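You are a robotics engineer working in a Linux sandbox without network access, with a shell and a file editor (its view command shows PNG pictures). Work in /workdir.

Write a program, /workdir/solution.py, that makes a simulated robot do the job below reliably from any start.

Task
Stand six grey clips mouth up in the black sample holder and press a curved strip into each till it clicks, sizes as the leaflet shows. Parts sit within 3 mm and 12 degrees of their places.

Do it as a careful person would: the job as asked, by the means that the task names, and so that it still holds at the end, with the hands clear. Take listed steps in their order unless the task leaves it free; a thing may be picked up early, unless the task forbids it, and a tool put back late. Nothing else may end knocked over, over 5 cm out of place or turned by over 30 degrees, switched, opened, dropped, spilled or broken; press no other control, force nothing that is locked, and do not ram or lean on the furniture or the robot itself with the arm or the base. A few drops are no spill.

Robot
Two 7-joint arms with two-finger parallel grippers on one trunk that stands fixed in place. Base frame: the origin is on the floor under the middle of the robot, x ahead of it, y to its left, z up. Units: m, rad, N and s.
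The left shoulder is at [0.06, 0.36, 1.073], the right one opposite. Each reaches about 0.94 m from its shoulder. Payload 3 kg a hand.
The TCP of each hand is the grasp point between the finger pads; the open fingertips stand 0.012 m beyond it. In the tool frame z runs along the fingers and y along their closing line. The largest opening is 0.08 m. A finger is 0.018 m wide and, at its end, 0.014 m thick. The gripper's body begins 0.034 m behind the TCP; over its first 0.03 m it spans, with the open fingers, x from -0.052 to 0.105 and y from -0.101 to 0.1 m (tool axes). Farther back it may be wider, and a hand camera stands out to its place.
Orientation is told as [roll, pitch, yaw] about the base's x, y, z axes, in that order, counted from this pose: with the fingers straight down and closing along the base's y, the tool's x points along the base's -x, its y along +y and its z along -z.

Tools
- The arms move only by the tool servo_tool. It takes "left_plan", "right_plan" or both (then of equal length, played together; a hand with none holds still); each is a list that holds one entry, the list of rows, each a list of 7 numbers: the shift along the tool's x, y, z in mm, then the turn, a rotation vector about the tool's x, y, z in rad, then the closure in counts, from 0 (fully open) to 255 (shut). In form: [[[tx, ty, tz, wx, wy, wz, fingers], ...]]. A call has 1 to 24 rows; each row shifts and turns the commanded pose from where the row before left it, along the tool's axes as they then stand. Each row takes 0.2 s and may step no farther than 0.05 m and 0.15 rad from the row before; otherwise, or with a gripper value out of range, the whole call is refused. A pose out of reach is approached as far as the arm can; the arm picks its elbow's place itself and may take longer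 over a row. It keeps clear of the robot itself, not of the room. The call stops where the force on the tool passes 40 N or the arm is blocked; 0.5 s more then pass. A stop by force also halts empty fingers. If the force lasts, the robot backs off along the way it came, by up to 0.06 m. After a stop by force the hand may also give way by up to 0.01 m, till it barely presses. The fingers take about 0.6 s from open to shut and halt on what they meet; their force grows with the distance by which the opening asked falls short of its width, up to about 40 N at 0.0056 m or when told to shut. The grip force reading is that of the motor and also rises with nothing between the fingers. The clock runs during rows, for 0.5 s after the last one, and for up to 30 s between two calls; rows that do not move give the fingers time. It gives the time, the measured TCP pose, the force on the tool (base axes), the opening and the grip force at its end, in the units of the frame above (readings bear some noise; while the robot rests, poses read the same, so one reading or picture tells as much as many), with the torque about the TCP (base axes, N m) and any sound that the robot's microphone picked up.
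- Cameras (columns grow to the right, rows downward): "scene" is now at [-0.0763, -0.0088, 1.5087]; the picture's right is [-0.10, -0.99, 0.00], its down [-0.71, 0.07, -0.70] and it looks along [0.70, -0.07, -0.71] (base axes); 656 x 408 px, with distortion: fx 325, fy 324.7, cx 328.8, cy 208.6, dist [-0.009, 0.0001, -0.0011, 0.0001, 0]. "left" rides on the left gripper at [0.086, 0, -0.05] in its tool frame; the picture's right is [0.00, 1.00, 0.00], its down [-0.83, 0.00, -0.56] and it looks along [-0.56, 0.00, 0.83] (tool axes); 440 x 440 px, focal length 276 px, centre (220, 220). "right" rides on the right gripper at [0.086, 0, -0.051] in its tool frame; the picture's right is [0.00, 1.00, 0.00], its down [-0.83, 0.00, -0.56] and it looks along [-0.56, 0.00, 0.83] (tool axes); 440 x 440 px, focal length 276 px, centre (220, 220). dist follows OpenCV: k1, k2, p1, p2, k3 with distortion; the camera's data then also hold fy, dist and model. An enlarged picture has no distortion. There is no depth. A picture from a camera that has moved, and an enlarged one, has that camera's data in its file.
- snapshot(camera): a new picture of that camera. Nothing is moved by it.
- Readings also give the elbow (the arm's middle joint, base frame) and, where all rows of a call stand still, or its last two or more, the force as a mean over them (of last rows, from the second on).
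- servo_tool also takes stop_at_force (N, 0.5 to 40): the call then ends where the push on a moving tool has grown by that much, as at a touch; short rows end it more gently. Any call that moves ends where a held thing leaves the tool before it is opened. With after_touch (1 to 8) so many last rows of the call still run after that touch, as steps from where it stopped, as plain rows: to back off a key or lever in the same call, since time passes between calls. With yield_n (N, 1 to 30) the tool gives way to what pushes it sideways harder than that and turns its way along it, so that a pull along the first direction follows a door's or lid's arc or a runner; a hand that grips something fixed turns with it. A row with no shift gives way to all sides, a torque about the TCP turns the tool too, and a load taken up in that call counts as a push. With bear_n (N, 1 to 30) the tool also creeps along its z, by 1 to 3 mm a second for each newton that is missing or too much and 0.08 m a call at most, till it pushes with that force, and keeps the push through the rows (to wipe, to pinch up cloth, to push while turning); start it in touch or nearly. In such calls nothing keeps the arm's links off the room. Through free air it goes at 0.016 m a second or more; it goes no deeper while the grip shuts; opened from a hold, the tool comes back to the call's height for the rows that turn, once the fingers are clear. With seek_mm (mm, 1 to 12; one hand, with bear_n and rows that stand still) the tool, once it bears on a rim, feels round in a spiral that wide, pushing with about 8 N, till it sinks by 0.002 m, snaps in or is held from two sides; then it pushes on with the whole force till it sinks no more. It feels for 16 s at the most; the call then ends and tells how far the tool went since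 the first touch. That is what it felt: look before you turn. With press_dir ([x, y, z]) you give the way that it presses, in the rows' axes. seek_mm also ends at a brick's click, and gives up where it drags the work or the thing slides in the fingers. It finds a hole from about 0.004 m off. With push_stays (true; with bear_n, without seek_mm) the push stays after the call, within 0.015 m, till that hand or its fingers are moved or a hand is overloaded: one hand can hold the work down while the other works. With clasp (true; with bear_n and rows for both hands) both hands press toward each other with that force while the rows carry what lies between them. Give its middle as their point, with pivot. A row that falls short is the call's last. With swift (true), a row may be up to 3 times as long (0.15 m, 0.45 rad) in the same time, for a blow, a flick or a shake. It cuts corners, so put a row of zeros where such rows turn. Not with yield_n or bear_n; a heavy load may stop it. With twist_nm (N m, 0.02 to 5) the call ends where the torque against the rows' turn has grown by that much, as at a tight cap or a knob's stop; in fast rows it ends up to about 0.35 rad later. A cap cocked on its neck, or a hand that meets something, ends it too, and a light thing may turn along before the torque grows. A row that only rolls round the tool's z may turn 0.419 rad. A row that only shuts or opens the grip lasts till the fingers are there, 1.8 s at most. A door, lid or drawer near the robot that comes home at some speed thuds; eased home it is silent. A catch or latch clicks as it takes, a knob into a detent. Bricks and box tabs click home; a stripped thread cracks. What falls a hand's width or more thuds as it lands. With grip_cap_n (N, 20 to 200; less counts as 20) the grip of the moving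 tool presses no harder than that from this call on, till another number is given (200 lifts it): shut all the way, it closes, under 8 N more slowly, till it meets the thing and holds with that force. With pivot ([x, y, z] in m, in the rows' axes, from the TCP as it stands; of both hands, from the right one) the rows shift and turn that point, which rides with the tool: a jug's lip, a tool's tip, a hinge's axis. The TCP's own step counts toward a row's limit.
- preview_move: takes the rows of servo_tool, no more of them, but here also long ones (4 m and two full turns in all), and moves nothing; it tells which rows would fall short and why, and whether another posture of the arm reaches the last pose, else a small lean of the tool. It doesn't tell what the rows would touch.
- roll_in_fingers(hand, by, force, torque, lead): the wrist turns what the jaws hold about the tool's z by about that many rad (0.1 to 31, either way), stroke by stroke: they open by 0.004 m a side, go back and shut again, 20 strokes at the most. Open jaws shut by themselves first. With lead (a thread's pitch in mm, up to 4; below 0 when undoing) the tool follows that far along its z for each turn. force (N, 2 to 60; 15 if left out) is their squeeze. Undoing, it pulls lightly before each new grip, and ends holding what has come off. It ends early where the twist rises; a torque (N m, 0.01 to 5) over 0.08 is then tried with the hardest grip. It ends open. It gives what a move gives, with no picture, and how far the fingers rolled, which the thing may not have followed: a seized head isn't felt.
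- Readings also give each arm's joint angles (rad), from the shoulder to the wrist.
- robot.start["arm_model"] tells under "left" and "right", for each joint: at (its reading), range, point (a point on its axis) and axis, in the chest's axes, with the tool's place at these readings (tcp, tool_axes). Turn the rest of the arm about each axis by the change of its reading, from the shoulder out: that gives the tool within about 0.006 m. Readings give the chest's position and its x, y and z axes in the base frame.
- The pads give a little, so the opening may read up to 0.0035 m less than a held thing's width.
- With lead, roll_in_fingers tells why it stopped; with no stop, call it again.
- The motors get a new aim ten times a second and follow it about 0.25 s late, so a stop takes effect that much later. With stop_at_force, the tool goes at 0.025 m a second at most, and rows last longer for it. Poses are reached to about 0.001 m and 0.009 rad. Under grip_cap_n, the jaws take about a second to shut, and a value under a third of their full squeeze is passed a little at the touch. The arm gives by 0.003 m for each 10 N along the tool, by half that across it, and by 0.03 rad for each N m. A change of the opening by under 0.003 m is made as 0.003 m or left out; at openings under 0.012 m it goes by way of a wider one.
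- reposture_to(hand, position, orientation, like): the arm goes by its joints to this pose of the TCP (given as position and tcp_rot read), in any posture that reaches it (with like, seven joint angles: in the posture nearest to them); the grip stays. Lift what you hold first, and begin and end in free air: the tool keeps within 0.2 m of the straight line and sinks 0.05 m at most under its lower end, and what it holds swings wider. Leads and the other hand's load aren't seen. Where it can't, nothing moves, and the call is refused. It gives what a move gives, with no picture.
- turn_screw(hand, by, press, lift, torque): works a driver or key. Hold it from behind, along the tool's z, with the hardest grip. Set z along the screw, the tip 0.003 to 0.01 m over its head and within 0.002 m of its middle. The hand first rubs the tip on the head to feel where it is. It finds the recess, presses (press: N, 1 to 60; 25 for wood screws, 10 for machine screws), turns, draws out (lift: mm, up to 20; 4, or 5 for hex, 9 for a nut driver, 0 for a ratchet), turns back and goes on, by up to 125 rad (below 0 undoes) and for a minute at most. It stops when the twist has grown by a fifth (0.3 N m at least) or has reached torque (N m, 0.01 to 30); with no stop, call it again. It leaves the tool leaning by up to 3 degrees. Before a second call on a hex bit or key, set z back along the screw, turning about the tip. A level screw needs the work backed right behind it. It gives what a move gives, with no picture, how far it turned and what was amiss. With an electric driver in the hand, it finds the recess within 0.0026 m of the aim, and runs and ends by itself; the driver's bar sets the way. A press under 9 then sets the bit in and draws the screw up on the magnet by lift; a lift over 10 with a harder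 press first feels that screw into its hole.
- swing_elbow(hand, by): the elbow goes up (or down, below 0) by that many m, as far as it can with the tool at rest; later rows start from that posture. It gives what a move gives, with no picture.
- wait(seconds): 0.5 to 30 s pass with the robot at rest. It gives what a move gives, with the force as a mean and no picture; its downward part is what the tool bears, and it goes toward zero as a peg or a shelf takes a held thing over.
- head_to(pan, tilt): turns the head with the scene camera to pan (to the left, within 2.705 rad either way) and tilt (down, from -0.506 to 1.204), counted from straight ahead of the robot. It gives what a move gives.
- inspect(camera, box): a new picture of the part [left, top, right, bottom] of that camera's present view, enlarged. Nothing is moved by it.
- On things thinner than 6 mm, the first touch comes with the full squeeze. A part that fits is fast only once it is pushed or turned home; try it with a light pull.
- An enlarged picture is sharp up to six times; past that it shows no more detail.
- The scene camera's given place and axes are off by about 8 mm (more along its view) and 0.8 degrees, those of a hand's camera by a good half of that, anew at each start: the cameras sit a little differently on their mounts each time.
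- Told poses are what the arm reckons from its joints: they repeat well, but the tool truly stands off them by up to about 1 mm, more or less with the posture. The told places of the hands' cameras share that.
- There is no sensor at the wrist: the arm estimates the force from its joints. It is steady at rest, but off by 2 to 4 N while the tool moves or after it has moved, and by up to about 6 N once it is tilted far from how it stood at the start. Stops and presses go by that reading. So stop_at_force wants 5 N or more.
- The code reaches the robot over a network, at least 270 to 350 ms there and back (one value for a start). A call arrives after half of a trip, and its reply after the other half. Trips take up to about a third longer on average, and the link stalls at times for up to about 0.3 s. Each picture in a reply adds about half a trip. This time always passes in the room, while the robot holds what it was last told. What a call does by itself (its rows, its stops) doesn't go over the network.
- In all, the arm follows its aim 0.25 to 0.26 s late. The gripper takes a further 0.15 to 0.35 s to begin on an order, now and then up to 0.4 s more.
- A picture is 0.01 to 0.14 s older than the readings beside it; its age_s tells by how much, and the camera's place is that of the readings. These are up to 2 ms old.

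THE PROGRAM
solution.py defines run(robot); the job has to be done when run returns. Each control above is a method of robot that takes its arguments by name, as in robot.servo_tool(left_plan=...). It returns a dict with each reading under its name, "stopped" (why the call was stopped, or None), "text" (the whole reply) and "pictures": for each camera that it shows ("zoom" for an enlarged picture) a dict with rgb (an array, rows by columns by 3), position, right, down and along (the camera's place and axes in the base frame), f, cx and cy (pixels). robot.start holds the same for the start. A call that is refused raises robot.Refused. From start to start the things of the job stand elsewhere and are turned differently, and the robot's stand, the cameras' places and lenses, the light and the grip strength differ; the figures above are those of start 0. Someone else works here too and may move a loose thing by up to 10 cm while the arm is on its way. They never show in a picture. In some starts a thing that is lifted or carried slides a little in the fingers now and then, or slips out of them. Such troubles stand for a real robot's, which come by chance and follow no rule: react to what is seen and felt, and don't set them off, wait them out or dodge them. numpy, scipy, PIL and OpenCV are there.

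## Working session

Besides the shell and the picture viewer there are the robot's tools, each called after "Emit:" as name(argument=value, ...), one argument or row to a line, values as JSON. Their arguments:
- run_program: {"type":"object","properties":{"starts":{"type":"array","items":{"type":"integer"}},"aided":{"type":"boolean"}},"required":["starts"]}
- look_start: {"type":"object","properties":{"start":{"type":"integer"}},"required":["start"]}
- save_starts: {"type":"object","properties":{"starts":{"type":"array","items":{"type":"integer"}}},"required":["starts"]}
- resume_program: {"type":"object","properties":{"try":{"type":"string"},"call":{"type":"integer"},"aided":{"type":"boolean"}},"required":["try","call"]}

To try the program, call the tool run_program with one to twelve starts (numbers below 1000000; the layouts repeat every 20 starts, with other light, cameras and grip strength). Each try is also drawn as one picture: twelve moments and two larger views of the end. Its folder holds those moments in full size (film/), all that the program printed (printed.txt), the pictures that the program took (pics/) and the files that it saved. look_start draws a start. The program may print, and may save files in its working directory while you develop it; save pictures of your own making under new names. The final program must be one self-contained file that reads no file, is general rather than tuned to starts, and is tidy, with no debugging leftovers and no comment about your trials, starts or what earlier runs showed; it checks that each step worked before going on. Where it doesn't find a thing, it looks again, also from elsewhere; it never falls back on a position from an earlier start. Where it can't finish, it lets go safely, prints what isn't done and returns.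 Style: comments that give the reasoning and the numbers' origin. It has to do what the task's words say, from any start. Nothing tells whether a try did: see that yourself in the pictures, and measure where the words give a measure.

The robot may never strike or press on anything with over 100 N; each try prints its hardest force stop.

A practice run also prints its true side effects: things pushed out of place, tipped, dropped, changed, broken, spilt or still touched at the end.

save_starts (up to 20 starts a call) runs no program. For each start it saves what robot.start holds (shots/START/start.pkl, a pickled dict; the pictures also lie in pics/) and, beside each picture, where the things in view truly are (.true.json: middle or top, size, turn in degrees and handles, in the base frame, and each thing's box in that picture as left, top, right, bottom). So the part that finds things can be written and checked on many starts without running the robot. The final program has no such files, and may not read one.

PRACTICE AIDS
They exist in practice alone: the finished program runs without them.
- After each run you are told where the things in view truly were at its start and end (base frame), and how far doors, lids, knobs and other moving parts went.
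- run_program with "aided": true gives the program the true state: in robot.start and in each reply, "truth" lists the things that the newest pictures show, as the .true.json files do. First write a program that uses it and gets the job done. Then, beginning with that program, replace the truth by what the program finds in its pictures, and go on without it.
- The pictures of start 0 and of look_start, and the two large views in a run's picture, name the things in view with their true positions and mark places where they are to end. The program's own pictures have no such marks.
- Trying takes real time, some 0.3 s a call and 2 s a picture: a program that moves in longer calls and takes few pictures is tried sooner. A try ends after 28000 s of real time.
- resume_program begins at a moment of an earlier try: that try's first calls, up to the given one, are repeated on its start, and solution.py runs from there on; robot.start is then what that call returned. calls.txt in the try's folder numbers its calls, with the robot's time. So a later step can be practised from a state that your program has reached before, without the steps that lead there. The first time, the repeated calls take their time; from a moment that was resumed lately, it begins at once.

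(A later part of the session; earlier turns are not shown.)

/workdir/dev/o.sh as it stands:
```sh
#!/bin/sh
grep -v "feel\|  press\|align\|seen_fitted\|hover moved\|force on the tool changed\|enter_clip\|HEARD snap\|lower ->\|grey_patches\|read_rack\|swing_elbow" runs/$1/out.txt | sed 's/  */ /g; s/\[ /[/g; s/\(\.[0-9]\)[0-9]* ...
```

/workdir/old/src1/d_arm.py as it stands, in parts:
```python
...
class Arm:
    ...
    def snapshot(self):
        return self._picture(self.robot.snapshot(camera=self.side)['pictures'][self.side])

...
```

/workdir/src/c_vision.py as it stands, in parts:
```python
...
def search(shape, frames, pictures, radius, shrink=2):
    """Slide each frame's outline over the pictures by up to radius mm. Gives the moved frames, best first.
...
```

View /workdir/runs/042_start79/film.png

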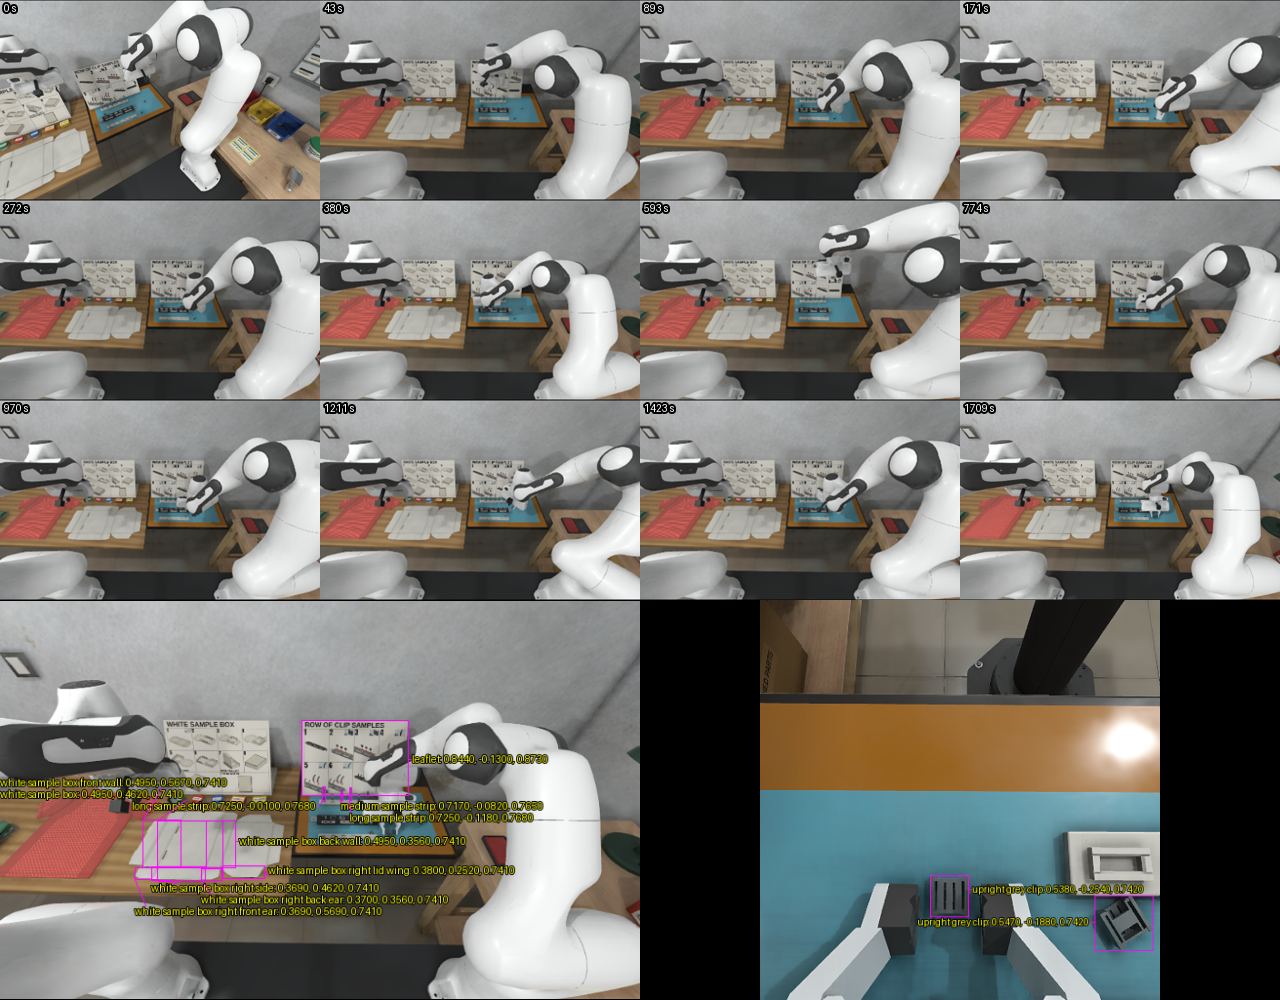

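```bash
cd /workdir; grep -B4 "fingers have met" runs/042_start79/out.txt | cut -c1-260 | head -80; echo; for d in runs/04[012]_* runs/03[5-9]_*; do echo $d $(grep find_bench $d/out.txt | sed 's/  */ /g' | cut -c1-70) $(grep -c "fingers have met" $d/out.txt); done
```

```text
 570.7 next_move -> clip at [ 569.05 -209.63  741.34] up=[ 0. -1.  0.] yaw=94 slack 0.0: w=14.4 pick [ 561.85 -210.09  753.13  183.61   44.     -0.  ] to [ 529.7  -254.2   753.31    0.1   -46.      0.  ] (0.1s)
 582.5 align -> [ 0.49 -0.64 -0.27] (0.0s)
 584.2 STOP right [ 561.8 -209.2  762.6] [1.5 1.1 1.1]  the force on the tool changed by as much as was asked; the comma
 584.2 lower -> 6.8/16.3 F=[1.5 1.1 1.1] (0.0s)
 584.2 SETBACK the fingers have met something beside the clip q 0.91
--
 763.2 next_move -> clip at [ 569.46 -209.57  741.34] up=[ 0. -1.  0.] yaw=94 slack 1.5: w=14.4 pick [ 570.45 -209.51  752.59  183.67   -0.     -0.  ] to [ 540.49 -254.19  752.59    0.1    -0.     -0.  ] (0.1s)
 779.7 align -> [ 0.6   0.24 -0.31] (0.0s)
 781.0 STOP right [ 566.8 -209.2  767.3] [0.4 0.1 1. ]  the force on the tool changed by as much as was asked; the comma
 781.0 lower -> 1.6/16.3 F=[0.4 0.1 1. ] (0.0s)
 781.0 SETBACK the fingers have met something beside the clip q 0.9
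--
 934.6 next_move -> clip at [ 568.9  -210.16  741.34] up=[-0. -1.  0.] yaw=94 slack 3.0: w=14.4 pick [ 570.9  -210.04  752.59  183.51   -0.      0.  ] to [ 539.49 -254.19  752.59    0.1    -0.     -0.  ] (0.1s)
 950.1 align -> [ 0.43  0.05 -0.31] (0.0s)
 951.5 STOP right [ 568.  -208.8  767.3] [-0.4 -0.2  0.4]  the force on the tool changed by as much as was asked; the comma
 951.5 lower -> 1.6/16.3 F=[-0.4 -0.2  0.4] (0.0s)
 951.5 SETBACK the fingers have met something beside the clip q 0.89
--
1104.3 next_move -> clip at [ 569.07 -210.26  741.34] up=[ 0. -1.  0.] yaw=94 slack 4.5: w=14.4 pick [ 571.6  -210.11  753.73    3.58   30.      0.  ] to [ 568.64 -227.87  753.73   30.1    30.      0.  ] (0.2s)
1117.3 align -> [ 0.48 -0.07 -0.38] (0.0s)
1118.7 STOP right [ 572.  -209.5  768.9] [ 0.7 -0.9 -0.3]  the force on the tool changed by as much as was asked; the comma
1118.7 lower -> 1.2/16.4 F=[ 0.7 -0.9 -0.3] (0.0s)
1118.7 SETBACK the fingers have met something beside the clip q 0.92
--
1230.2 next_move -> clip at [ 569.3  -209.99  741.34] up=[-0. -1.  0.] yaw=94 slack 4.5: w=14.4 pick [ 571.83 -209.83  753.73    3.64   30.     -0.  ] to [ 568.64 -227.87  753.73   30.1    30.      0.  ] (0.2s)
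1243.3 align -> [-0.25 -0.16 -0.48] (0.0s)
1244.6 STOP right [ 572.4 -209.   769.4] [ 0.  -0.9  0.5]  the force on the tool changed by as much as was asked; the comma
1244.6 lower -> 0.8/16.5 F=[ 0.  -0.9  0.5] (0.0s)
1244.6 SETBACK the fingers have met something beside the clip q 0.89
--
1375.4 next_move -> clip at [ 569.01 -210.08  741.34] up=[ 0. -1.  0.] yaw=94 slack 4.5: w=14.4 pick [ 571.54 -209.92  753.73    3.59   30.      0.  ] to [ 568.64 -227.87  753.73   30.1    30.      0.  ] (0.2s)
1388.5 align -> [-0.2   0.27 -0.28] (0.0s)
1389.9 STOP right [ 572.4 -209.8  767.4] [ 2.1 -1.4 -0.4]  the force on the tool changed by as much as was asked; the comma
1389.9 lower -> 2.6/16.3 F=[ 2.1 -1.4 -0.4] (0.0s)
1389.9 SETBACK the fingers have met something beside the clip q 0.92
--
1609.7 next_move -> clip at [ 568.94 -210.22  741.34] up=[-0. -1.  0.] yaw=94 slack 0.0: w=14.4 pick [ 561.73 -210.67  753.13  183.6    44.      0.  ] to [ 529.7  -254.2   753.31    0.1   -46.      0.  ] (0.1s)
1623.3 align -> [-0.03 -0.65  0.03] (0.0s)
1625.4 STOP right [ 561.4 -209.7  755.7] [0.6 0.1 0.6]  the force on the tool changed by as much as was asked; the comma
1625.4 lower -> 13.4/16.0 F=[0.6 0.1 0.6] (0.0s)
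1625.4 SETBACK the fingers have met something beside the clip q 0.88
--
1699.0 next_move -> clip at [ 541.49 -254.18  741.34] up=[ 0. -1.  0.] yaw=-90 slack 1.5: w=14.4 pick [ 548.71 -254.17  753.13    0.1    44.      0.  ] to [ 529.7  -254.2   753.31    0.1   -46.      0.  ] (0.1s)
1706.5 align -> [-0.57  0.14  0.63] (0.0s)
1708.4 STOP right [ 544.6 -252.7  756.1] [ 0.4 -1.7  0.9]  the force on the tool changed by as much as was asked; the comma
1708.4 lower -> 12.4/15.4 F=[ 0.4 -1.7  0.9] (0.0s)
1708.4 SETBACK the fingers have met something beside the clip q 0.9

runs/040_start41 12.7 find_bench -> [609.59 -99.71 747.91] yaw 0.05 lim [-157.38 -370. 0
runs/040_start50 15.1 find_bench -> [610.11 -99.77 747.5 ] yaw 0.17 lim [-156.92 -369. 0
runs/040_start52 13.0 find_bench -> [ 560.18 -100.72 747.72] yaw -0.04 lim [-156.98 -3 0
runs/040_start53 13.7 find_bench -> [609.75 -99.42 747.98] yaw 0.29 lim [-157.15 -369. 0
runs/040_start56 13.7 find_bench -> [559.58 -99.49 748.1 ] yaw 0.18 lim [-157.56 -369. 0
runs/040_start57 13.3 find_bench -> [ 709.8 -199.78 747.97] yaw 0.33 lim [-157.48 -369 0
runs/041_start2 13.8 find_bench -> [ 659.37 -149.42 748.08] yaw -0.26 lim [-157.32 -3 0
runs/041_start3 13.2 find_bench -> [ 710.48 -100.2 748.6 ] yaw 0.36 lim [-158.83 -369 0
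runs/041_start4 13.1 find_bench -> [ 609.31 -100.23 747.58] yaw 0.22 lim [-157.24 -37 0
runs/041_start5 12.7 find_bench -> [ 558.98 -100.11 748.06] yaw -0.12 lim [-156.56 -3 2
runs/042_start60 13.2 find_bench -> [ 709.62 -200.23 747.69] yaw 0.12 lim [-157.97 -36 0
runs/042_start62 12.2 find_bench -> [ 660.01 -150.89 746.8 ] yaw 0.10 lim [-157.55 -37 1
runs/042_start63 16.3 find_bench -> [709.41 -99.19 747.88] yaw -0.05 lim [-157.47 -370 0
runs/042_start64 14.2 find_bench -> [ 610.17 -100.06 748.32] yaw 0.29 lim [-158.5 -370 0
runs/042_start72 13.0 find_bench -> [561.11 -99.98 747.69] yaw 0.11 lim [-157.87 -371. 1
runs/042_start79 27.2 find_bench -> [609.8 -98.43 747.14] yaw 0.10 lim [-158.58 -370.6 8
runs/035_start10 12.0 find_bench -> [609.84 -99.96 747.8 ] yaw 0.11 lim [-157.21 -370. 0
runs/035_start11 12.2 find_bench -> [ 609.72 -101.36 747.24] yaw 0.08 lim [-158.18 -37 0
runs/036_start11
runs/037_start0
runs/038_start0
runs/039_start0grep: runs/036_start11/out.txt: No such file or directory
grep: runs/036_start11/out.txt: No such file or directory
grep: runs/037_start0/out.txt: No such file or directory
grep: runs/037_start0/out.txt: No such file or directory
grep: runs/038_start0/out.txt: No such file or directory
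grep: runs/038_start0/out.txt: No such file or directory
grep: runs/039_start0/out.txt: No such file or directory
grep: runs/039_start0/out.txt: No such file or directory
```

```bash
cd /workdir; dev/o.sh 042_start72 230 | sed -n 1,140p; echo ------; dev/o.sh 042_start62 230 | grep -B12 -A12 "fingers have met"
```

```text
 13.0 find_bench -> [561.1 -99.9 747.6] yaw 0.1 lim [-157.8 -371.3 138.7 190.7 ] mount [1.6 6.6 -3.3 -0.1 -0.1 -0.2] (1.1s)
 13.0 == STEP clip 0
 21.1 read_row -> [('l', 0.9), ('s', 0.9), ('m', 0.9), ('l', 0.9), ('s', 0.9), ('m', 0.9)] (4.6s)
 40.6 examine -> [604.9 -271.0 744.6] => clip at [603.1 -270.2 746.6] up=[-0. -0. 1.] yaw=31 q=0.9/395 rival 297 n=2 (5.9s)
 53.5 examine -> [551.9 -110.4 744.6] => clip at [548.3 -113.3 754.6] up=[-0. 0. 1.] yaw=-102 q=0.9/361 rival 322 n=2 (5.4s)
 66.1 examine -> [617.8 -34.4 744.6] => clip at [616.6 -35.9 746.6] up=[-0. 0. 1.] yaw=-66 q=0.9/383 rival 340 n=2 (5.8s)
 79.1 examine -> [527.8 49.6 744.6] => clip at [527.1 47.0 746.6] up=[-0. 0. 1.] yaw=32 q=0.9/389 rival 303 n=2 (4.7s)
 90.9 examine -> [618.4 -143.6 744.6] => clip at [616.8 -143.6 746.6] up=[-0. 0. 1.] yaw=-55 q=0.9/412 rival 371 n=2 (5.2s)
 103.3 examine -> [436.3 -4.3 744.6] => clip at [437.2 -7.0 746.6] up=[-0. -0. 1.] yaw=108 q=0.9/401 rival 228 n=2 (4.8s)
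 103.3 next_move -> clip at [548.3 -113.3 754.6] up=[-0. 0. 1.] yaw=-102 slack 0.0: w=14.4 pick [548.3 -113.3 767.9 -12.4 -0. 0. ] to GOAL (0.0s)
 121.8 pick -> q=0.9 [547.9 -113.5 754.6] w=13.7 dev [-0.2 0. 0.3 0. -0.2 0. ]
 123.9 STOP right [544.6 -8.4 795.6] [-1.1 0.5 0. ] the held thing left the tool; the commanded pose is now the meas
 123.9 SETBACK the right arm was stopped: stopped in row 5 (right hand): the held thing left the tool; the commanded pose is now the measured one q 0.9
 126.7 == STEP clip 0
 139.7 examine -> [495.5 -45.1 744.6] => clip at [495.4 -45.3 744.8 ] up=[-0.4 0.9 0. ] yaw=4 q=0.8/289 rival 101 n=2 lean (31.1s)
 139.7 next_move -> clip at [616.6 -35.9 746.6] up=[-0. 0. 1.] yaw=-66 slack 1.5: w=14.4 pick [616.6 -35.9 759.9 24. -0. 0. ] to GOAL (0.0s)
 180.6 pick -> q=0.9 [617.0 -36.0 746.6] w=13.7 dev [-0.7 0. 0.0 0. 0.0 0. ]
 198.4 == STEP clip 1
 198.4 next_move -> clip at [527.1 47.0 746.6] up=[-0. 0. 1.] yaw=32 slack 0.0: w=14.4 pick [527.1 47.0 759.9 121.9 -0. 0. ] to GOAL (0.0s)
 212.1 pick -> q=0.9 [527.8 49.4 746.6] w=13.7 dev [-0.1 0. 0.0 0. -0.0 0. ]
 217.1 STOP right [545.3 -43.4 794.3] [0.4 0. -0.9] : the held thing left the tool; the commanded pose is now the mea
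 217.1 SETBACK the right arm was stopped: stopped in row 19 (right hand): the held thing left the tool; the commanded pose is now the measured one q 0.9
 219.9 == STEP clip 1
 267.5 examine -> [535.0 -139.9 744.6] => None q=nothing n=3 (78.1s)
 338.2 examine -> [535.1 -169.5 744.6] => None q=nothing n=3 (81.5s)
 423.7 examine -> [560.2 -126. 744.6] => clip at [563.4 -119.7 744.6 ] up=[-0.3 -0.9 -0.0] yaw=-1 q=0.9/45 rival 0 n=3 (34.7s)
 423.7 next_move -> clip at [616.8 -143.6 746.6] up=[-0. 0. 1.] yaw=-55 slack 1.5: w=14.4 pick [616.8 -143.6 759.9 34.8 -0. 0. ] to GOAL (0.0s)
 441.3 pick -> q=0.9 [617.6 -143.5 746.6] w=13.7 dev [-0.2 0. -0.3 0. -0.2 0. ]
 460.1 == STEP clip 2
 460.1 next_move -> clip at [437.2 -7.0 746.6] up=[-0. -0. 1.] yaw=108 slack 0.0: w=14.4 pick [437.2 -7.0 759.9 197.8 0. 0. ] to GOAL (0.0s)
 477.1 pick -> q=0.9 [436.3 -5.0 746.6] w=13.7 dev [-0.2 0. -0.7 0. -0.1 0. ]
 501.0 == STEP clip 3
 501.0 next_move -> clip at [603.1 -270.2 746.6] up=[-0. -0. 1.] yaw=31 slack 0.0: w=14.4 pick [603.1 -270.2 759.9 120.9 0. 0. ] to GOAL (0.0s)
 513.4 pick -> q=0.9 [604.0 -268.3 746.6] w=13.7 dev [-0.8 0. -0.4 0. -0.1 0. ]
 537.6 STOP right [563.9 -117.6 768. ] [-2.1 -0.8 -0.6] it sank and bears again, or is held from two sides; the commande
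 537.6 SEEK foot [-0.2 0.4 -0.1] F [-2.1 -0.8 -0.6] stance [0.0 2.6 -5. 0.0 0.7 -0.4] | ['stopped', 'text', 'time', 'the right tool went since the first touch', 'chest position', 'chest axes', 'head pan, tilt', 'stopped in row 2 (
 541.9 == STEP clip 4
 541.9 next_move -> clip at [563.4 -119.7 744.6 ] up=[-0.3 -0.9 -0.0] yaw=-1 slack 0.0: NONE (0.2s)
 541.9 next_move -> clip at [495.4 -45.3 744.8 ] up=[-0.4 0.9 0. ] yaw=4 slack 0.0: w=13.9 pick [501.4 -44.8 755.1 3.8 10.5 -0.1] to [467.9 44.4 753.8 90.1 -15. -0. ] (0.1s)
 549.6 SETBACK the fingers have met something beside the clip q 0.8
 552.2 == STEP clip 4
 565.3 examine -> [503.6 -47.6 744.6] => clip at [512.4 -50.0 741.8] up=[0. -1. -0.] yaw=-17 q=0.9/390 rival 358 n=2 (5.2s)
 565.3 next_move -> clip at [563.4 -119.7 744.6 ] up=[-0.3 -0.9 -0.0] yaw=-1 slack 1.5: NONE (0.4s)
 565.3 next_move -> clip at [512.4 -50.0 741.8] up=[0. -1. -0.] yaw=-17 slack 1.5: w=13.9 pick [512.4 -50.0 753.1 162.8 0. 0. ] to [467.9 43.4 753.1 90.1 0. -0. ] (0.1s)
 586.6 pick -> q=0.8 [512.2 -47.6 741.8] w=13.4 dev [-0.1 0. 0.0 0. 0.0 0. ]
 600.8 == STEP clip 4
 600.8 next_move -> clip at [563.4 -119.7 744.6 ] up=[-0.3 -0.9 -0.0] yaw=-1 slack 1.5: NONE (0.4s)
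 600.8 next_move -> clip at [467.9 43.4 741.8] up=[0. -1. 0.] yaw=-90 slack 1.5: w=14.4 pick [475.1 43.4 753.6 0.1 44. -0. ] to [456.1 43.4 753.8 0.1 -46. 0. ] (0.1s)
 613.6 pick -> q=0.9 [467.9 42.4 741.8] w=13.4 dev [0.8 0. -1.7 0. 0.0 0. ]
 630.7 == STEP clip 4
 630.7 next_move -> clip at [467.9 43.4 746.6] up=[0. 0. 1.] yaw=-90 slack 1.5: w=14.4 pick [467.9 43.4 759.9 0.1 0. 0. ] to GOAL (0.0s)
 639.7 pick -> q=0.9 [468.5 42.3 746.6] w=13.7 dev [0.4 0. -0.1 0. -0.2 0. ]
 658.0 == STEP clip 5
 658.0 next_move -> clip at [563.4 -119.7 744.6 ] up=[-0.3 -0.9 -0.0] yaw=-1 slack 0.0: NONE (0.2s)
 658.0 nudge_for -> clip at [563.4 -119.7 744.6 ] up=[-0.3 -0.9 -0.0] yaw=-1 None (0.7s)
 658.0 SETBACK no clip is found that the hand can take q 0.9
 658.0 == STEP clip 5
 673.6 examine -> [495.7 -42.9 744.6] => clip at [495.7 -43.2 744.7] up=[-0.4 0.9 0. ] yaw=4 q=0.8/305 rival 126 n=2 lean (30.9s)
 673.6 next_move -> clip at [495.7 -43.2 744.7] up=[-0.4 0.9 0. ] yaw=4 slack 1.5: w=13.9 pick [501.6 -42.7 755.1 4.4 10.3 -0.0] to [467.9 44.4 753.8 90.1 -15. -0. ] (0.1s)
 714.9 pick -> q=0.8 [495.5 -43.4 744.7] w=13.4 dev [0.5 0. -0.4 0. -0.1 0. ]
 729.9 == STEP clip 5
 729.9 next_move -> clip at [467.9 43.4 741.8] up=[0. 1. 0.] yaw=90 slack 1.5: w=14.4 pick [475.1 43.4 753.6 0.1 44. -0. ] to [456.1 43.4 753.8 0.1 -46. 0. ] (0.1s)
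 741.9 pick -> q=0.9 [467.8 42.7 741.8] w=13.4 dev [1.1 0. -1.6 0. 0.0 0. ]
 758.7 == STEP clip 5
 758.7 next_move -> clip at [467.9 43.4 746.6] up=[0. 0. 1.] yaw=90 slack 1.5: w=14.4 pick [467.9 43.4 759.9 180.1 0. 0. ] to GOAL (0.0s)
 773.3 pick -> q=0.9 [467.2 45.2 746.6] w=13.7 dev [0.2 0. 0.2 0. 0.1 0. ]
 798.3 == STEP short strip 0
 798.3 next_move -> short strip at [662.8 -45.8 762.3 ] up=[-0.0 -0. 1. ] yaw=0 slack 0.0: w=7.4 pick [661.0 -45.8 774.4 0.0 -5. -0. ] to GOAL (0.0s)
 811.9 pick -> q=0.9 [662.4 -45.8 762.3 ] w=6.7 dev [0.1 0. -0.0 0. 0.0 0. ]
 840.5 press_home -> True F=[-3.9 -5. 25.3] foot z 0.9 (0.0s)
 844.3 == STEP short strip 1
 844.3 next_move -> short strip at [662.8 -153.8 762.3 ] up=[-0.0 -0. 1. ] yaw=0 slack 0.0: w=7.4 pick [661.1 -153.8 774.4 0.0 -5. -0. ] to GOAL (0.1s)
 855.9 pick -> q=0.9 [662.3 -154.0 762.3 ] w=6.7 dev [0.3 0. 0.1 0. -0.2 0. ]
 905.7 press_home -> True F=[-6.2 -2.7 20.7] foot z 1.4 (0.0s)
 910.0 == STEP medium strip 2
 910.0 next_move -> medium strip at [667.3 -81.8 766.0] up=[-0.0 -0. 1. ] yaw=0 slack 0.0: w=7.4 pick [660.0 -81.8 774.3 0.0 -5. -0. ] to GOAL (0.0s)
 920.9 pick -> q=0.9 [667.0 -81.8 766.0] w=6.7 dev [-0.0 0. -0.0 0. -0.1 0. ]
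 948.3 press_home -> True F=[-5.3 -3.5 12.5] foot z 1.6 (0.0s)
 952.2 == STEP medium strip 3
 952.2 next_move -> medium strip at [667.3 -189.8 766.0] up=[-0.0 -0. 1. ] yaw=0 slack 0.0: w=7.4 pick [660.0 -189.8 773.5 0.0 3. -0. ] to GOAL (0.0s)
 965.0 pick -> q=0.9 [666.8 -190.1 766.0] w=7.0 dev [-0.0 0. -0.3 0. -0.0 0. ]
 993.2 press_home -> True F=[-6.4 -2.2 12.5] foot z 1.4 (0.0s)
 997.5 == STEP long strip 4
 997.5 next_move -> long strip at [674.7 -117.8 769.8] up=[-0.0 -0. 1. ] yaw=0 slack 0.0: w=7.4 pick [660.0 -117.8 773.5 0.0 3. -0. ] to GOAL (0.0s)
1010.4 pick -> q=0.9 [675.1 -117.7 769.8] w=7.3 dev [-0.2 0. -0.3 0. -0.1 0. ]
1030.8 press_home -> True F=[-0.7 -2. 1.3] foot z 1.7 (0.0s)
1035.0 == STEP long strip 5
1035.0 next_move -> long strip at [674.6 -9.8 769.8] up=[-0.0 -0. 1. ] yaw=0 slack 0.0: w=7.4 pick [659.9 -9.8 774.2 0.0 3. -0. ] to GOAL (0.0s)
1048.6 pick -> q=0.9 [675.0 -9.8 769.8] w=7.3 dev [-0.3 0. -0.1 0. -0.0 0. ]
1073.5 press_home -> True F=[-2.7 -1.7 12.3] foot z 1.6 (0.0s)
1084.9 read_row -> [('l', 0.9), ('s', 0.8), ('m', 0.9), ('l', 0.9), ('s', 0.9), ('m', 0.9)] (3.8s)
1092.3 END
------
 294.9 next_move -> clip at [691.5 -139.7 741. ] up=[-0. 1. -0.] yaw=74 slack 0.0: w=14.4 pick [697.2 -141.4 752.2 164.1 -0. 0. ] to [712.4 -259.1 752.2 30.1 0. 0. ] (0.3s)
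 310.0 pick -> q=0.9 [692.4 -136.9 741. ] w=13.3 dev [0.2 0. -0.1 0. 0.1 0. ]
 326.0 == STEP clip 4
 326.0 next_move -> clip at [717.6 -256.1 741. ] up=[0. 1. 0.] yaw=-60 slack 0.0: w=14.4 pick [711.3 -259.7 752.8 210.1 44. -0. ] to [580.9 -306.3 752.9 0.1 -46. -0. ] (0.4s)
 341.9 pick -> q=0.8 [718.5 -252.5 741. ] w=13.5 dev [1.6 0. -0.2 0. 0.2 0. ]
 364.6 == STEP clip 4
 364.6 next_move -> clip at [592.7 -306.3 745.7] up=[0. 0. 1.] yaw=90 slack 0.0: w=14.4 pick [592.7 -306.3 759.0 180.1 0. 0. ] to GOAL (0.0s)
 378.9 opening 0.0 for 14.4
 378.9 SETBACK the clip has slipped q 0.5
 381.7 == STEP clip 4
 408.8 examine -> [585.2 -308.9 743.8 ] => clip at [585.4 -308.3 741. ] up=[-0. -1. 0.] yaw=93 q=0.9/593 rival 559 n=3 (11.1s)
 408.8 next_move -> clip at [585.4 -308.3 741. ] up=[-0. -1. 0.] yaw=93 slack 1.5: w=14.4 pick [578.2 -308.7 752.8 183.4 44. 0. ] to [580.9 -306.3 752.9 0.1 -46. -0. ] (0.1s)
 430.7 SETBACK the fingers have met something beside the clip q 0.9
 433.6 == STEP clip 4
 461.0 examine -> [585.4 -308.2 743.8 ] => clip at [585.5 -307.7 741. ] up=[-0. -1. 0.] yaw=93 q=0.9/579 rival 531 n=3 (9.8s)
 461.0 next_move -> clip at [585.5 -307.7 741. ] up=[-0. -1. 0.] yaw=93 slack 3.0: w=14.4 pick [578.3 -308.1 752.8 182.9 44. 0. ] to [580.9 -306.3 752.9 0.1 -46. -0. ] (0.1s)
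 485.7 pick -> q=0.9 [586.2 -304.7 741. ] w=13.5 dev [0.5 0. -2. 0. -0.0 0. ]
 514.2 == STEP clip 4
 514.2 next_move -> clip at [592.7 -306.3 745.7] up=[0. 0. 1.] yaw=-90 slack 3.0: w=14.4 pick [592.7 -306.3 759.0 0.1 0. 0. ] to GOAL (0.0s)
 524.8 pick -> q=0.9 [592.5 -306.5 745.7] w=13.8 dev [-0.1 0. 0.3 0. 0.0 0. ]
 540.7 STOP right [660.1 -204.9 766.5] [0.3 -0.3 2.5] it sank and bears again, or is held from two sides; the commande
 540.7 SEEK foot [-0.1 -0.2 -0.1] F [0.3 -0.3 2.5] stance [-0.2 -0.1 -4.8 -0.2 -0.2 -0.0] | ['stopped', 'text', 'time', 'the right tool went since the first touch', 'chest position', 'chest axes', 'head pan, tilt', 'stops so far',
 545.4 == STEP clip 5
 545.4 next_move -> clip at [691.0 -56.8 741. ] up=[-0. -1. -0.] yaw=-90 slack 0.0: w=14.4 pick [691.0 -56.8 752.2 -0.3 0. 0. ] to [567.2 -6.4 752.2 0.1 -0. -0. ] (0.1s)
 556.5 pick -> q=0.9 [689.8 -57.6 741. ] w=13.5 dev [-0.3 0. 0.6 0. -0.2 0. ]
```

```bash
cd /workdir; cat > /tmp/s.py <<'E'
import glob,re
for f in sorted(glob.glob('runs/0[34]*/out.txt')):
    L=open(f).read().split('\n'); nm=None
    for i,l in enumerate(L):
        if 'next_move' in l and 'NONE' not in l: nm=l
        if ' lower -> ' in l and i+3<len(L) and any((' pick -> ' in x or 'fingers have met' in x) for x in L[i+1:i+2]):
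            a,b=map(float,re.search(r'-> ([-\d.]+)/([\d.]+)',l).groups())
            if b-a>0.9 and nm:
                p=re.search(r'pick \[([^\]]*)\]',nm).group(1).split()
                print(f.split('/')[1],l[:7],'short %.1f'%(b-a),'stop' if 'STOP' in L[i-1] else '    ','z',p[2],'pitch',p[4],re.search(r'w=[\d.]+',nm).group(0),'MET' if 'met' in L[i+1] else L[i+1][7:90])
E
python3 /tmp/s.py; grep -l "blocked" runs/*/out.txt; grep -h "STOP.*blocked" runs/*/out.txt | cut -c1-200
```

```text
030_start0  409.2  short 1.5      z 753.35 pitch 44. w=90 pick -> q=0.9 [ 590.24 -181.19  741.55] w=13.3 dev [ 1.25  0.   -0.85  0.   -0.21  
030_start3  117.5  short 0.9      z 760.52 pitch 0. w=104 pick -> q=0.84 [740.55  30.77 747.22] w=13.4 dev [ 0.27  0.   -0.79  0.    0.02  0.
030_start9  339.3  short 1.1      z 754.46 pitch 44. w=99 pick -> q=0.9 [ 551.02 -229.77  742.66] w=13.7 dev [ 0.62  0.   -0.86  0.   -0.17  
032_start0  582.2  short 0.9      z 755.78 pitch 44.2 w=23 pick -> q=0.99 [ 698.27 -383.83  745.01] w=33.9 dev [ 0.06  0.   -0.79  0.    0.02 
033_start0  973.6  short 1.0      z 753.39 pitch 44. w=120 pick -> q=0.51 [ 643.36 -404.04  743.05] w=59.2 dev [ 0.01  0.   -1.27  0.   -0.08 
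034_start11  460.7  short 0.9      z 753.36 pitch 44. w=87 pick -> q=0.93 [ 579.62 -117.11  741.72] w=13.5 dev [ 0.93  0.   -0.42  0.   -0.03 
034_start11  565.4  short 1.1      z 753.51 pitch 44. w=90 pick -> q=0.85 [ 492.1  -225.32  741.72] w=13.5 dev [ 0.37  0.   -1.18  0.   -0.23 
035_start10  572.8  short 1.3 stop z 753.79 pitch 44. w=14.4 pick -> q=0.89 [ 493.11 -103.22  742.  ] w=13.6 dev [ 0.52  0.   -1.2   0.   -0.01 
035_start10  766.5  short 1.2      z 753.79 pitch 44. w=90 pick -> q=0.9 [ 544.15 -254.65  742.  ] w=13.3 dev [ 0.72  0.   -1.16  0.   -0.13  
035_start10 1049.0  short 1.0      z 774.38 pitch -5. w=0 pick -> q=0.98 [710.81 -46.31 762.4 ] w=6.8 dev [-0.32  0.   -1.    0.    0.41  0. 
035_start10 1162.3  short 1.0      z 753.86 pitch 43.7 w=0 pick -> q=1.0 [517.79  44.44 741.58] w=6.5 dev [ 0.27  0.   -1.18  0.   -0.23  0.  
035_start10 1565.0  short 1.0 stop z 759.57 pitch 23.26 w=29 pick -> q=0.85 [ 594.37 -189.78  750.72] w=59.2 dev [ 0.32  0.   -0.9  -0.   -0.09 
035_start11  408.0  short 1.1      z 759.49 pitch 0. w=14.4 pick -> q=0.87 [ 494.81 -230.87  746.19] w=13.5 dev [-0.31  0.   -0.32  0.   -0.06 
035_start11  591.6  short 1.1      z 753.23 pitch 44. w=14.4 pick -> q=0.89 [ 492.2  -108.02  741.44] w=13.5 dev [ 0.77  0.   -0.76  0.   -0.08 
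035_start11  662.1  short 0.9      z 753.45 pitch 44. w=120 pick -> q=0.74 [669.82  14.74 746.44] w=3.8 dev [-0.32  0.   -1.77  0.   -0.33  0. 
035_start11  782.1  short 1.3      z 753.23 pitch 44. w=98 pick -> q=0.85 [555.09  25.01 741.44] w=13.5 dev [ 0.9   0.   -0.9   0.    0.52  0.
035_start11  968.4  short 1.2 stop z 753.23 pitch 44. w=14.4 pick -> q=0.93 [493.96  42.97 741.44] w=13.5 dev [ 1.11  0.   -0.57  0.    0.05  0.
035_start11 1170.2  short 1.0      z 756.51 pitch 42.81 w=35.98513458852696 pick -> q=0.95 [558.   -55.85 744.94] w=34.3 dev [ 0.92  0.   -0.3  -0.    0.27 -0.
035_start11 1459.9  short 1.2 stop z 753.27 pitch 44. w=167 pick -> q=0.91 [486.27 -59.95 742.94] w=34.3 dev [ 0.72 -0.   -1.02  0.    0.18 -0.
035_start11 1490.3  short 1.1 stop z 753.3 pitch 43.7 w=90 pick -> q=0.63 [491.58  13.61 741.01] w=6.7 dev [ 0.05  0.   -1.46  0.    0.07  0. 
035_start11 1908.9  short 1.3 stop z 753.27 pitch 44. w=60.383381007499025 pick -> q=0.77 [ 542.93 -283.99  742.94] w=59.1 dev [ 1.01  0.   -0.87  0.   -0.23 
040_start50  369.7  short 1.3      z 753.72 pitch 44. w=4.4 pick -> q=0.94 [517.4   46.96 746.7 ] w=3.8 dev [ 0.44  0.   -1.36  0.    0.11  0. 
041_start2  498.5  short 1.4 stop z 754.08 pitch 44. w=60 pick -> q=0.92 [ 593.35 -303.44  742.28] w=13.5 dev [ 0.31  0.   -1.7   0.   -0.13 
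041_start2  570.9  short 1.0      z 754.08 pitch 44. w=14.4 pick -> q=0.93 [543.55 -53.9  742.28] w=13.5 dev [ 0.7   0.   -1.17  0.   -0.01  0.
041_start2  774.6  short 1.0 stop z 754.3 pitch 44. w=4.4 pick -> q=0.89 [544.81  -3.64 747.28] w=3.9 dev [ 1.31  0.   -0.11  0.    0.    0. 
041_start3  867.6  short 1.3      z 754.59 pitch 44. w=14.4 pick -> q=0.91 [664.85  46.49 742.8 ] w=13.4 dev [ 1.15  0.   -0.32  0.   -0.28  0.
041_start4  504.6  short 1.2      z 753.03 pitch 0. w=13.9 pick -> q=0.8 [ 550.86 -140.41  741.78] w=13.3 dev [ 0.14  0.   -1.27  0.    0.    
041_start4  531.9  short 1.2 stop z 753.58 pitch 44. w=90 pick -> q=0.93 [ 490.57 -230.52  741.78] w=13.3 dev [ 0.25  0.   -1.5   0.   -0.04 
041_start4  682.0  short 1.2      z 753.58 pitch 44. w=14.4 pick -> q=0.95 [516.02  44.54 741.78] w=13.3 dev [ 0.82  0.   -0.92  0.   -0.06  0.
041_start5  737.1  short 1.0 stop z 754.06 pitch 44. w=14.4 pick -> q=0.9 [470.03  43.6  742.26] w=13.5 dev [ 0.26  0.   -1.34  0.   -0.15  0. 
041_start5  904.6  short 6.2 stop z 753.51 pitch -0. w=127 MET
041_start5  944.8  short 7.0 stop z 753.51 pitch -0. w=127 MET
041_start5 1098.4  short 1.5      z 754.06 pitch 44. w=90 pick -> q=0.89 [467.1   44.52 742.26] w=13.5 dev [ 1.06  0.   -0.88  0.   -0.04  0.
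041_start5 1169.7  short 1.2      z 754.06 pitch 44. w=14.4 pick -> q=0.87 [506.6    2.78 742.26] w=13.5 dev [ 1.12  0.   -0.52  0.    0.02  0.
042_start60  444.2  short 1.4 stop z 753.69 pitch 44. w=14.4 pick -> q=0.97 [ 641.73 -380.6   741.89] w=13.5 dev [ 0.67  0.   -1.32  0.    0.01 
042_start62  339.0  short 1.2      z 752.8 pitch 44. w=14.4 pick -> q=0.89 [ 718.51 -252.51  741.  ] w=13.5 dev [ 1.61  0.   -0.29  0.    0.22 
042_start62  430.7  short 5.8 stop z 752.8 pitch 44. w=93 MET
042_start62  482.9  short 1.8 stop z 752.8 pitch 44. w=93 pick -> q=0.93 [ 586.2  -304.75  741.  ] w=13.5 dev [ 0.54  0.   -2.    0.   -0.06 
042_start62  578.6  short 1.5      z 752.8 pitch 44. w=14.4 pick -> q=0.95 [568.16  -6.15 741.  ] w=13.5 dev [ 0.97  0.   -1.16  0.    0.18  0.
042_start64  632.8  short 1.1      z 774.91 pitch 3. w=0 pick -> q=0.95 [722.64  -9.72 770.47] w=6.9 dev [-0.59  0.   -0.83  0.   -0.06  0. 
042_start72  549.6  short 3.2 stop z 755.13 pitch 10.56 w=4 MET
042_start72  610.9  short 1.8 stop z 753.69 pitch 44. w=14.4 pick -> q=0.96 [467.96  42.47 741.89] w=13.4 dev [ 0.82  0.   -1.73  0.    0.04  0.
042_start72  739.1  short 1.9      z 753.69 pitch 44. w=90 pick -> q=0.94 [467.83  42.73 741.89] w=13.4 dev [ 1.1   0.   -1.61  0.    0.02  0.
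042_start79  317.8  short 1.2      z 760.14 pitch 0. w=14.4 pick -> q=0.87 [649.6  -11.79 746.09] w=13.3 dev [ 0.2   0.   -1.36  0.   -0.06  0.
042_start79  393.8  short 1.0      z 759.39 pitch -0. w=14.4 pick -> q=0.85 [ 526.02 -250.18  746.09] w=13.7 dev [-0.1   0.   -1.01  0.    0.06 
042_start79  584.2  short 9.5 stop z 753.13 pitch 44. w=94 MET
042_start79  781.0  short 14.7 stop z 752.59 pitch -0. w=94 MET
042_start79  951.5  short 14.7 stop z 752.59 pitch -0. w=94 MET
042_start79 1118.7  short 15.2 stop z 753.73 pitch 30. w=94 MET
042_start79 1244.6  short 15.7 stop z 753.73 pitch 30. w=94 MET
042_start79 1389.9  short 13.7 stop z 753.73 pitch 30. w=94 MET
042_start79 1447.3  short 1.8 stop z 758.21 pitch 44. w=179 pick -> q=0.81 [ 581.94 -226.38  746.34] w=3.0 dev [ 1.12  0.   -1.56  0.    0.03  
042_start79 1625.4  short 2.6 stop z 753.13 pitch 44. w=94 MET
042_start79 1708.4  short 3.0 stop z 753.13 pitch 44. w=14.4 MET
runs/028_start9/out.txt
runs/042_start79/out.txt
 383.0 STOP right [ 441.6 -401.5  833.3] [-0.2 -2.   1.3] stopped in row 6 (right hand): the arm was blocked
 384.1 STOP right [ 441.1 -403.   831.8] [ 0.8 -0.2  0.2] stopped in row 2 (right hand): the arm was blocked
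1460.4 STOP right [ 504.4 -234.8  777.7] [-0.7  1.  -0.2]  the arm was blocked (forearm on something outside); the commande
```

```bash
cd /workdir; grep -n -A12 "^1450.5 pick" runs/042_start79/out.txt | cut -c1-300; cat dev/dbg.py; cat dev/res.py dev/off.py dev/x_moving.py; ls runs/042_start79 runs/042_start79/film; grep -n " 14[56][0-9]\.[0-9]" runs/042_start79/calls.txt | cut -c1-250 | head -30
```

```text
164:1450.5 pick -> q=0.81 [ 581.94 -226.38  746.34] w=3.0 dev [ 1.12  0.   -1.56  0.    0.03  0.  ] j [-0.557, 0.675, 0.724, 2.327, -2.59, 0.618, -0.761] (0.1s)
165-1460.4 STOP right [ 504.4 -234.8  777.7] [-0.7  1.  -0.2]  the arm was blocked (forearm on something outside); the commande
166-1460.4 SETBACK the right arm was stopped: stopped in row 1 (right hand): the arm was blocked (forearm on something outside); the commanded pose is now the measured one q 0.81
167-1466.6 STOP right [ 502.7 -228.8  761.8] [ 0.3  1.3 -0.1]  the force on the tool changed by as much as was asked; the comma
168-1466.6 lower -> 8.5/20.0 F=[ 0.3  1.3 -0.1] foot [-93.51 -40.27  -3.99] (0.0s)
169-1476.0 swing_elbow -> (400, [-0.67, 0.302, 0.888, 2.506, -0.497, 0.496, 0.644]) (0.0s)
170-1477.5 == STEP clip 3
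171-1480.1 grey_patches -> 2 (0.2s)
172-1525.9 examine -> [ 582.94 -187.33  744.14] => None q=nothing n=3 (73.2s)
173-1562.7 examine -> [ 513.76 -227.34  744.14] => clip at [ 514.25 -227.62  746.09] up=[ 0. -0.  1.] yaw=180 q=0.89/312 rival 198 n=2 (3.2s)
174-1562.7 next_move -> clip at [ 514.25 -227.62  746.09] up=[ 0. -0.  1.] yaw=180 slack 4.5: w=14.4 pick [ 514.25 -227.62  759.39  -90.09    0.     -0.  ] to GOAL (0.0s)
175-1577.1 align -> [-0.12 -0.19 -0.21] (0.0s)
176-1578.9 lower -> 16.0/16.2 F=[1.4 0.5 0.2] (0.0s)
import pickle
LOG=[]
OUT=open('out.txt','w')
np.set_printoptions(suppress=True,linewidth=200,precision=2)
NOW={'t':0,'setbacks':0}
LAST={'q':None}
class Abort(BaseException): pass
MAX_SETBACKS,MAX_TIME=5,2200
def say(*a): print('%6.1f'%NOW['t'],*a,file=OUT,flush=True)
def note(name,**kw): LOG.append(dict(name=name,t=NOW['t'],**kw))
_enlarge=Arm.enlarge
def _enl(self,*a,**k):
    import sys
    p=_enlarge(self,*a,**k); f=sys._getframe(1)
    while f.f_code.co_name in("close_up","<listcomp>","<genexpr>","view","look_at","w"): f=f.f_back
    p.entry=dict(name=f.f_code.co_name,t=NOW['t'],side=self.side,rgb=p.rgb.astype(np.uint8),told=p.told,frame=p.frame,focal=p.focal,centre=p.centre,blockers=p.blockers,drawn=[],tool=self.tool,opening=self.opening,text='',fits=[])
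    LOG.append(p.entry); return p
Arm.enlarge=_enl
_read=Arm._read
def _rd(self,reply):
    _read(self,reply); NOW['t']=reply['time']
    if reply.get('stopped'): say('STOP',self.side,self.tool[:3,3],self.force,reply['stopped'][30:95])
    if reply.get('heard'): say('HEARD',reply['heard'])
    if NOW['t']>MAX_TIME: raise Abort('time')
Arm._read=_rd
_reaches=Arm.reaches
def _rch(self,stances):
    r=_reaches(self,stances)
    if not r: say('unreachable',np.round(stances[-1]))
    return r
Arm.reaches=_rch
def _mark(p,shape,frame,q):
    if hasattr(p,'entry'):
        p.entry['drawn']=p.entry['drawn'][-3:]+[p.outline(shape,frame)[1]]; p.entry['text']+=' %.2f'%q; p.entry['frame']=p.frame
        p.entry['fits'].append((getattr(shape,'name','thing'),frame,p.frame,p.blockers))
_locate=locate
def locate(shape,frames,pictures,*a,**k):
    r=_locate(shape,frames,pictures,*a,**k); LAST['q']=round(float(r[0]),2)
    for p in pictures: _mark(p,shape,r[1],r[0])
    return r
_recognise=recognise
def recognise(shape,frames,pictures,*a,**k):
    r=_recognise(shape,frames,pictures,*a,**k); m=max(r,key=lambda m:m.evidence)
    LAST['q']='%.2f/%.0f rival %.0f n=%d'%(m.support,m.evidence,max([o.evidence for o in r if angle_between(o.frame,m.frame)>30],default=0),len(pictures))
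    for p in pictures: _mark(tied(p,shape,m.frame),shape,m.frame,m.support)
    return r
_init=Setback.__init__
def _si(self,*a):
    _init(self,*a); say('SETBACK',*a,'q',LAST['q']); NOW['setbacks']+=1
    if NOW['setbacks']>=MAX_SETBACKS: raise Abort('setbacks')
Setback.__init__=_si
def save(): pickle.dump(LOG,open('log.pkl','wb'))
def truth(robot):
    T=robot.snapshot(camera='scene').get('truth'); return T['things'] if isinstance(T,dict) else T

_go=Arm.go
def _g(self,*stances,**k):
    try: return _go(self,*stances,**k)
    finally:
        if abs(self.stance-stances[-1]).max()>2.5: say('OFF',self.stance,'want',stances[-1],self.reply[self.side+'_joint angles'],self.opening,self.reply['text'][-200:].replace('\n',' ') if self.reply['stopped'] is None else '')
Arm.go=_g
# usage: res.py run time [extra files]: builds a solution.py that goes on from the state saved at that time
import sys,pickle,base64,subprocess,re
run,t=sys.argv[1],float(sys.argv[2])
S=min((l for l in pickle.load(open(f'runs/{run}/log.pkl','rb')) if l['name']=='state'),key=lambda l:abs(l['t']-t))
open('/tmp/state.py','w').write(f'''
STATE={base64.b64encode(S['state'])!r}
_jinit=Job.__init__
def _ji(self,robot): self.__dict__.update(load_state(robot,STATE).__dict__); self.worker.__dict__.update(); NOW['t']={S['t']}
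Job.__init__=_ji
Job.prepare=lambda self:None
''')
subprocess.run(['./mk.sh','/tmp/state.py',*sys.argv[3:]])
print('state at',S['t'])
L=open(f'runs/{run}/calls.txt').read().split('\n')
for l in L:
    m=re.search(r'([\d.]+) s',l)
    if m and abs(float(m.group(1))-S['t'])<2.5: print(l[:120])
# offline helpers: exec(open('dev/off.py').read())
import glob,pickle,io,base64,time
for f in sorted(glob.glob('src/[a-z]_*.py')): exec(open(f).read())
np.set_printoptions(precision=2,suppress=True,linewidth=200)
class _U(pickle.Unpickler):
    def persistent_load(self,k): return SHAPES[k[1]] if k[0]=='shape' else None if k[0]=='robot' else globals()[k[1]]
def log(run): return pickle.load(open(f'runs/{run}/log.pkl','rb'))
def state(L,t): return _U(io.BytesIO(min((l for l in L if l['name']=='state'),key=lambda l:abs(l['t']-t))['state'])).load()
def pic(l):
    p=Picture.__new__(Picture); p.told,p.frame,p.focal,p.centre,p.rgb,p.blockers,p.maps=l['told'],l['frame'],l['focal'],l['centre'],l['rgb'].astype(np.float32),l['blockers'],{}; return p
# dev only: every clip falls once, on the move, somewhere on its first way; ends before the strips
MAX_SETBACKS,MAX_TIME=22,2500
import random,sys
DROPPED=set()
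_tr=Worker.travel
def tr(self,goal):
    job=JOB[-1] if JOB else None
    if self.part and job and (key:=job.undone()[0][1]) not in DROPPED:
        DROPPED.add(key); legs=self.route(goal); way=subdivided([self.arm.aim,*legs[0]],3,1e3)
        n=int(random.uniform(0.05,0.9)*(len(way)-1)); self.arm.follow(way[1:n+1:11]+[way[n]])
        say('INJECT drop from',self.held_frame[:3,3]-self.bench.holder[:3,3])
        self.arm.closure=255*(1-(self.grip.pinch.width+5)/80); self.arm.follow([way[-1]]); self.arm.set_opening(0)
        raise Setback('injected')
    return _tr(self,goal)
Worker.travel=tr
_adv2=Job.advance
def adv2(self,shape,*a):
    if shape is not CLIP: self.withdraw(); raise Abort('clips done')
    return _adv2(self,shape,*a)
Job.advance=adv2
runs/042_start79:
calls.txt
film
film.png
log.pkl
out.txt
pics
printed.txt
solution.py

runs/042_start79/film:
00_0s.png
01_43s.png
02_89s.png
03_171s.png
04_272s.png
05_380s.png
06_593s.png
07_774s.png
08_970s.png
09_1211s.png
10_1423s.png
11_1709s.png
769:769 1450.5 s servo_tool
770:770 1450.9 s preview_move
771:771 1457.2 s servo_tool
772:772 1458.4 s servo_tool
773:773 1460.4 s servo_tool
774:774 1461.9 s servo_tool
775:775 1462.2 s preview_move
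776:776 1462.5 s preview_move
777:777 1464.4 s servo_tool
778:778 1466.6 s servo_tool
779:779 1467.7 s servo_tool
780:780 1469.1 s servo_tool
```

```bash
cd /workdir; cat > solution.py <<'E'
def run(robot):
    for k,v in robot.start.items():
        if k.startswith('right') or k in('stopped','text'): print(k,v)
    robot.head_to(pan=-0.7,tilt=0.95)
    robot.snapshot(camera='scene')
    robot.snapshot(camera='right')
E
```

```text
(no output)
```

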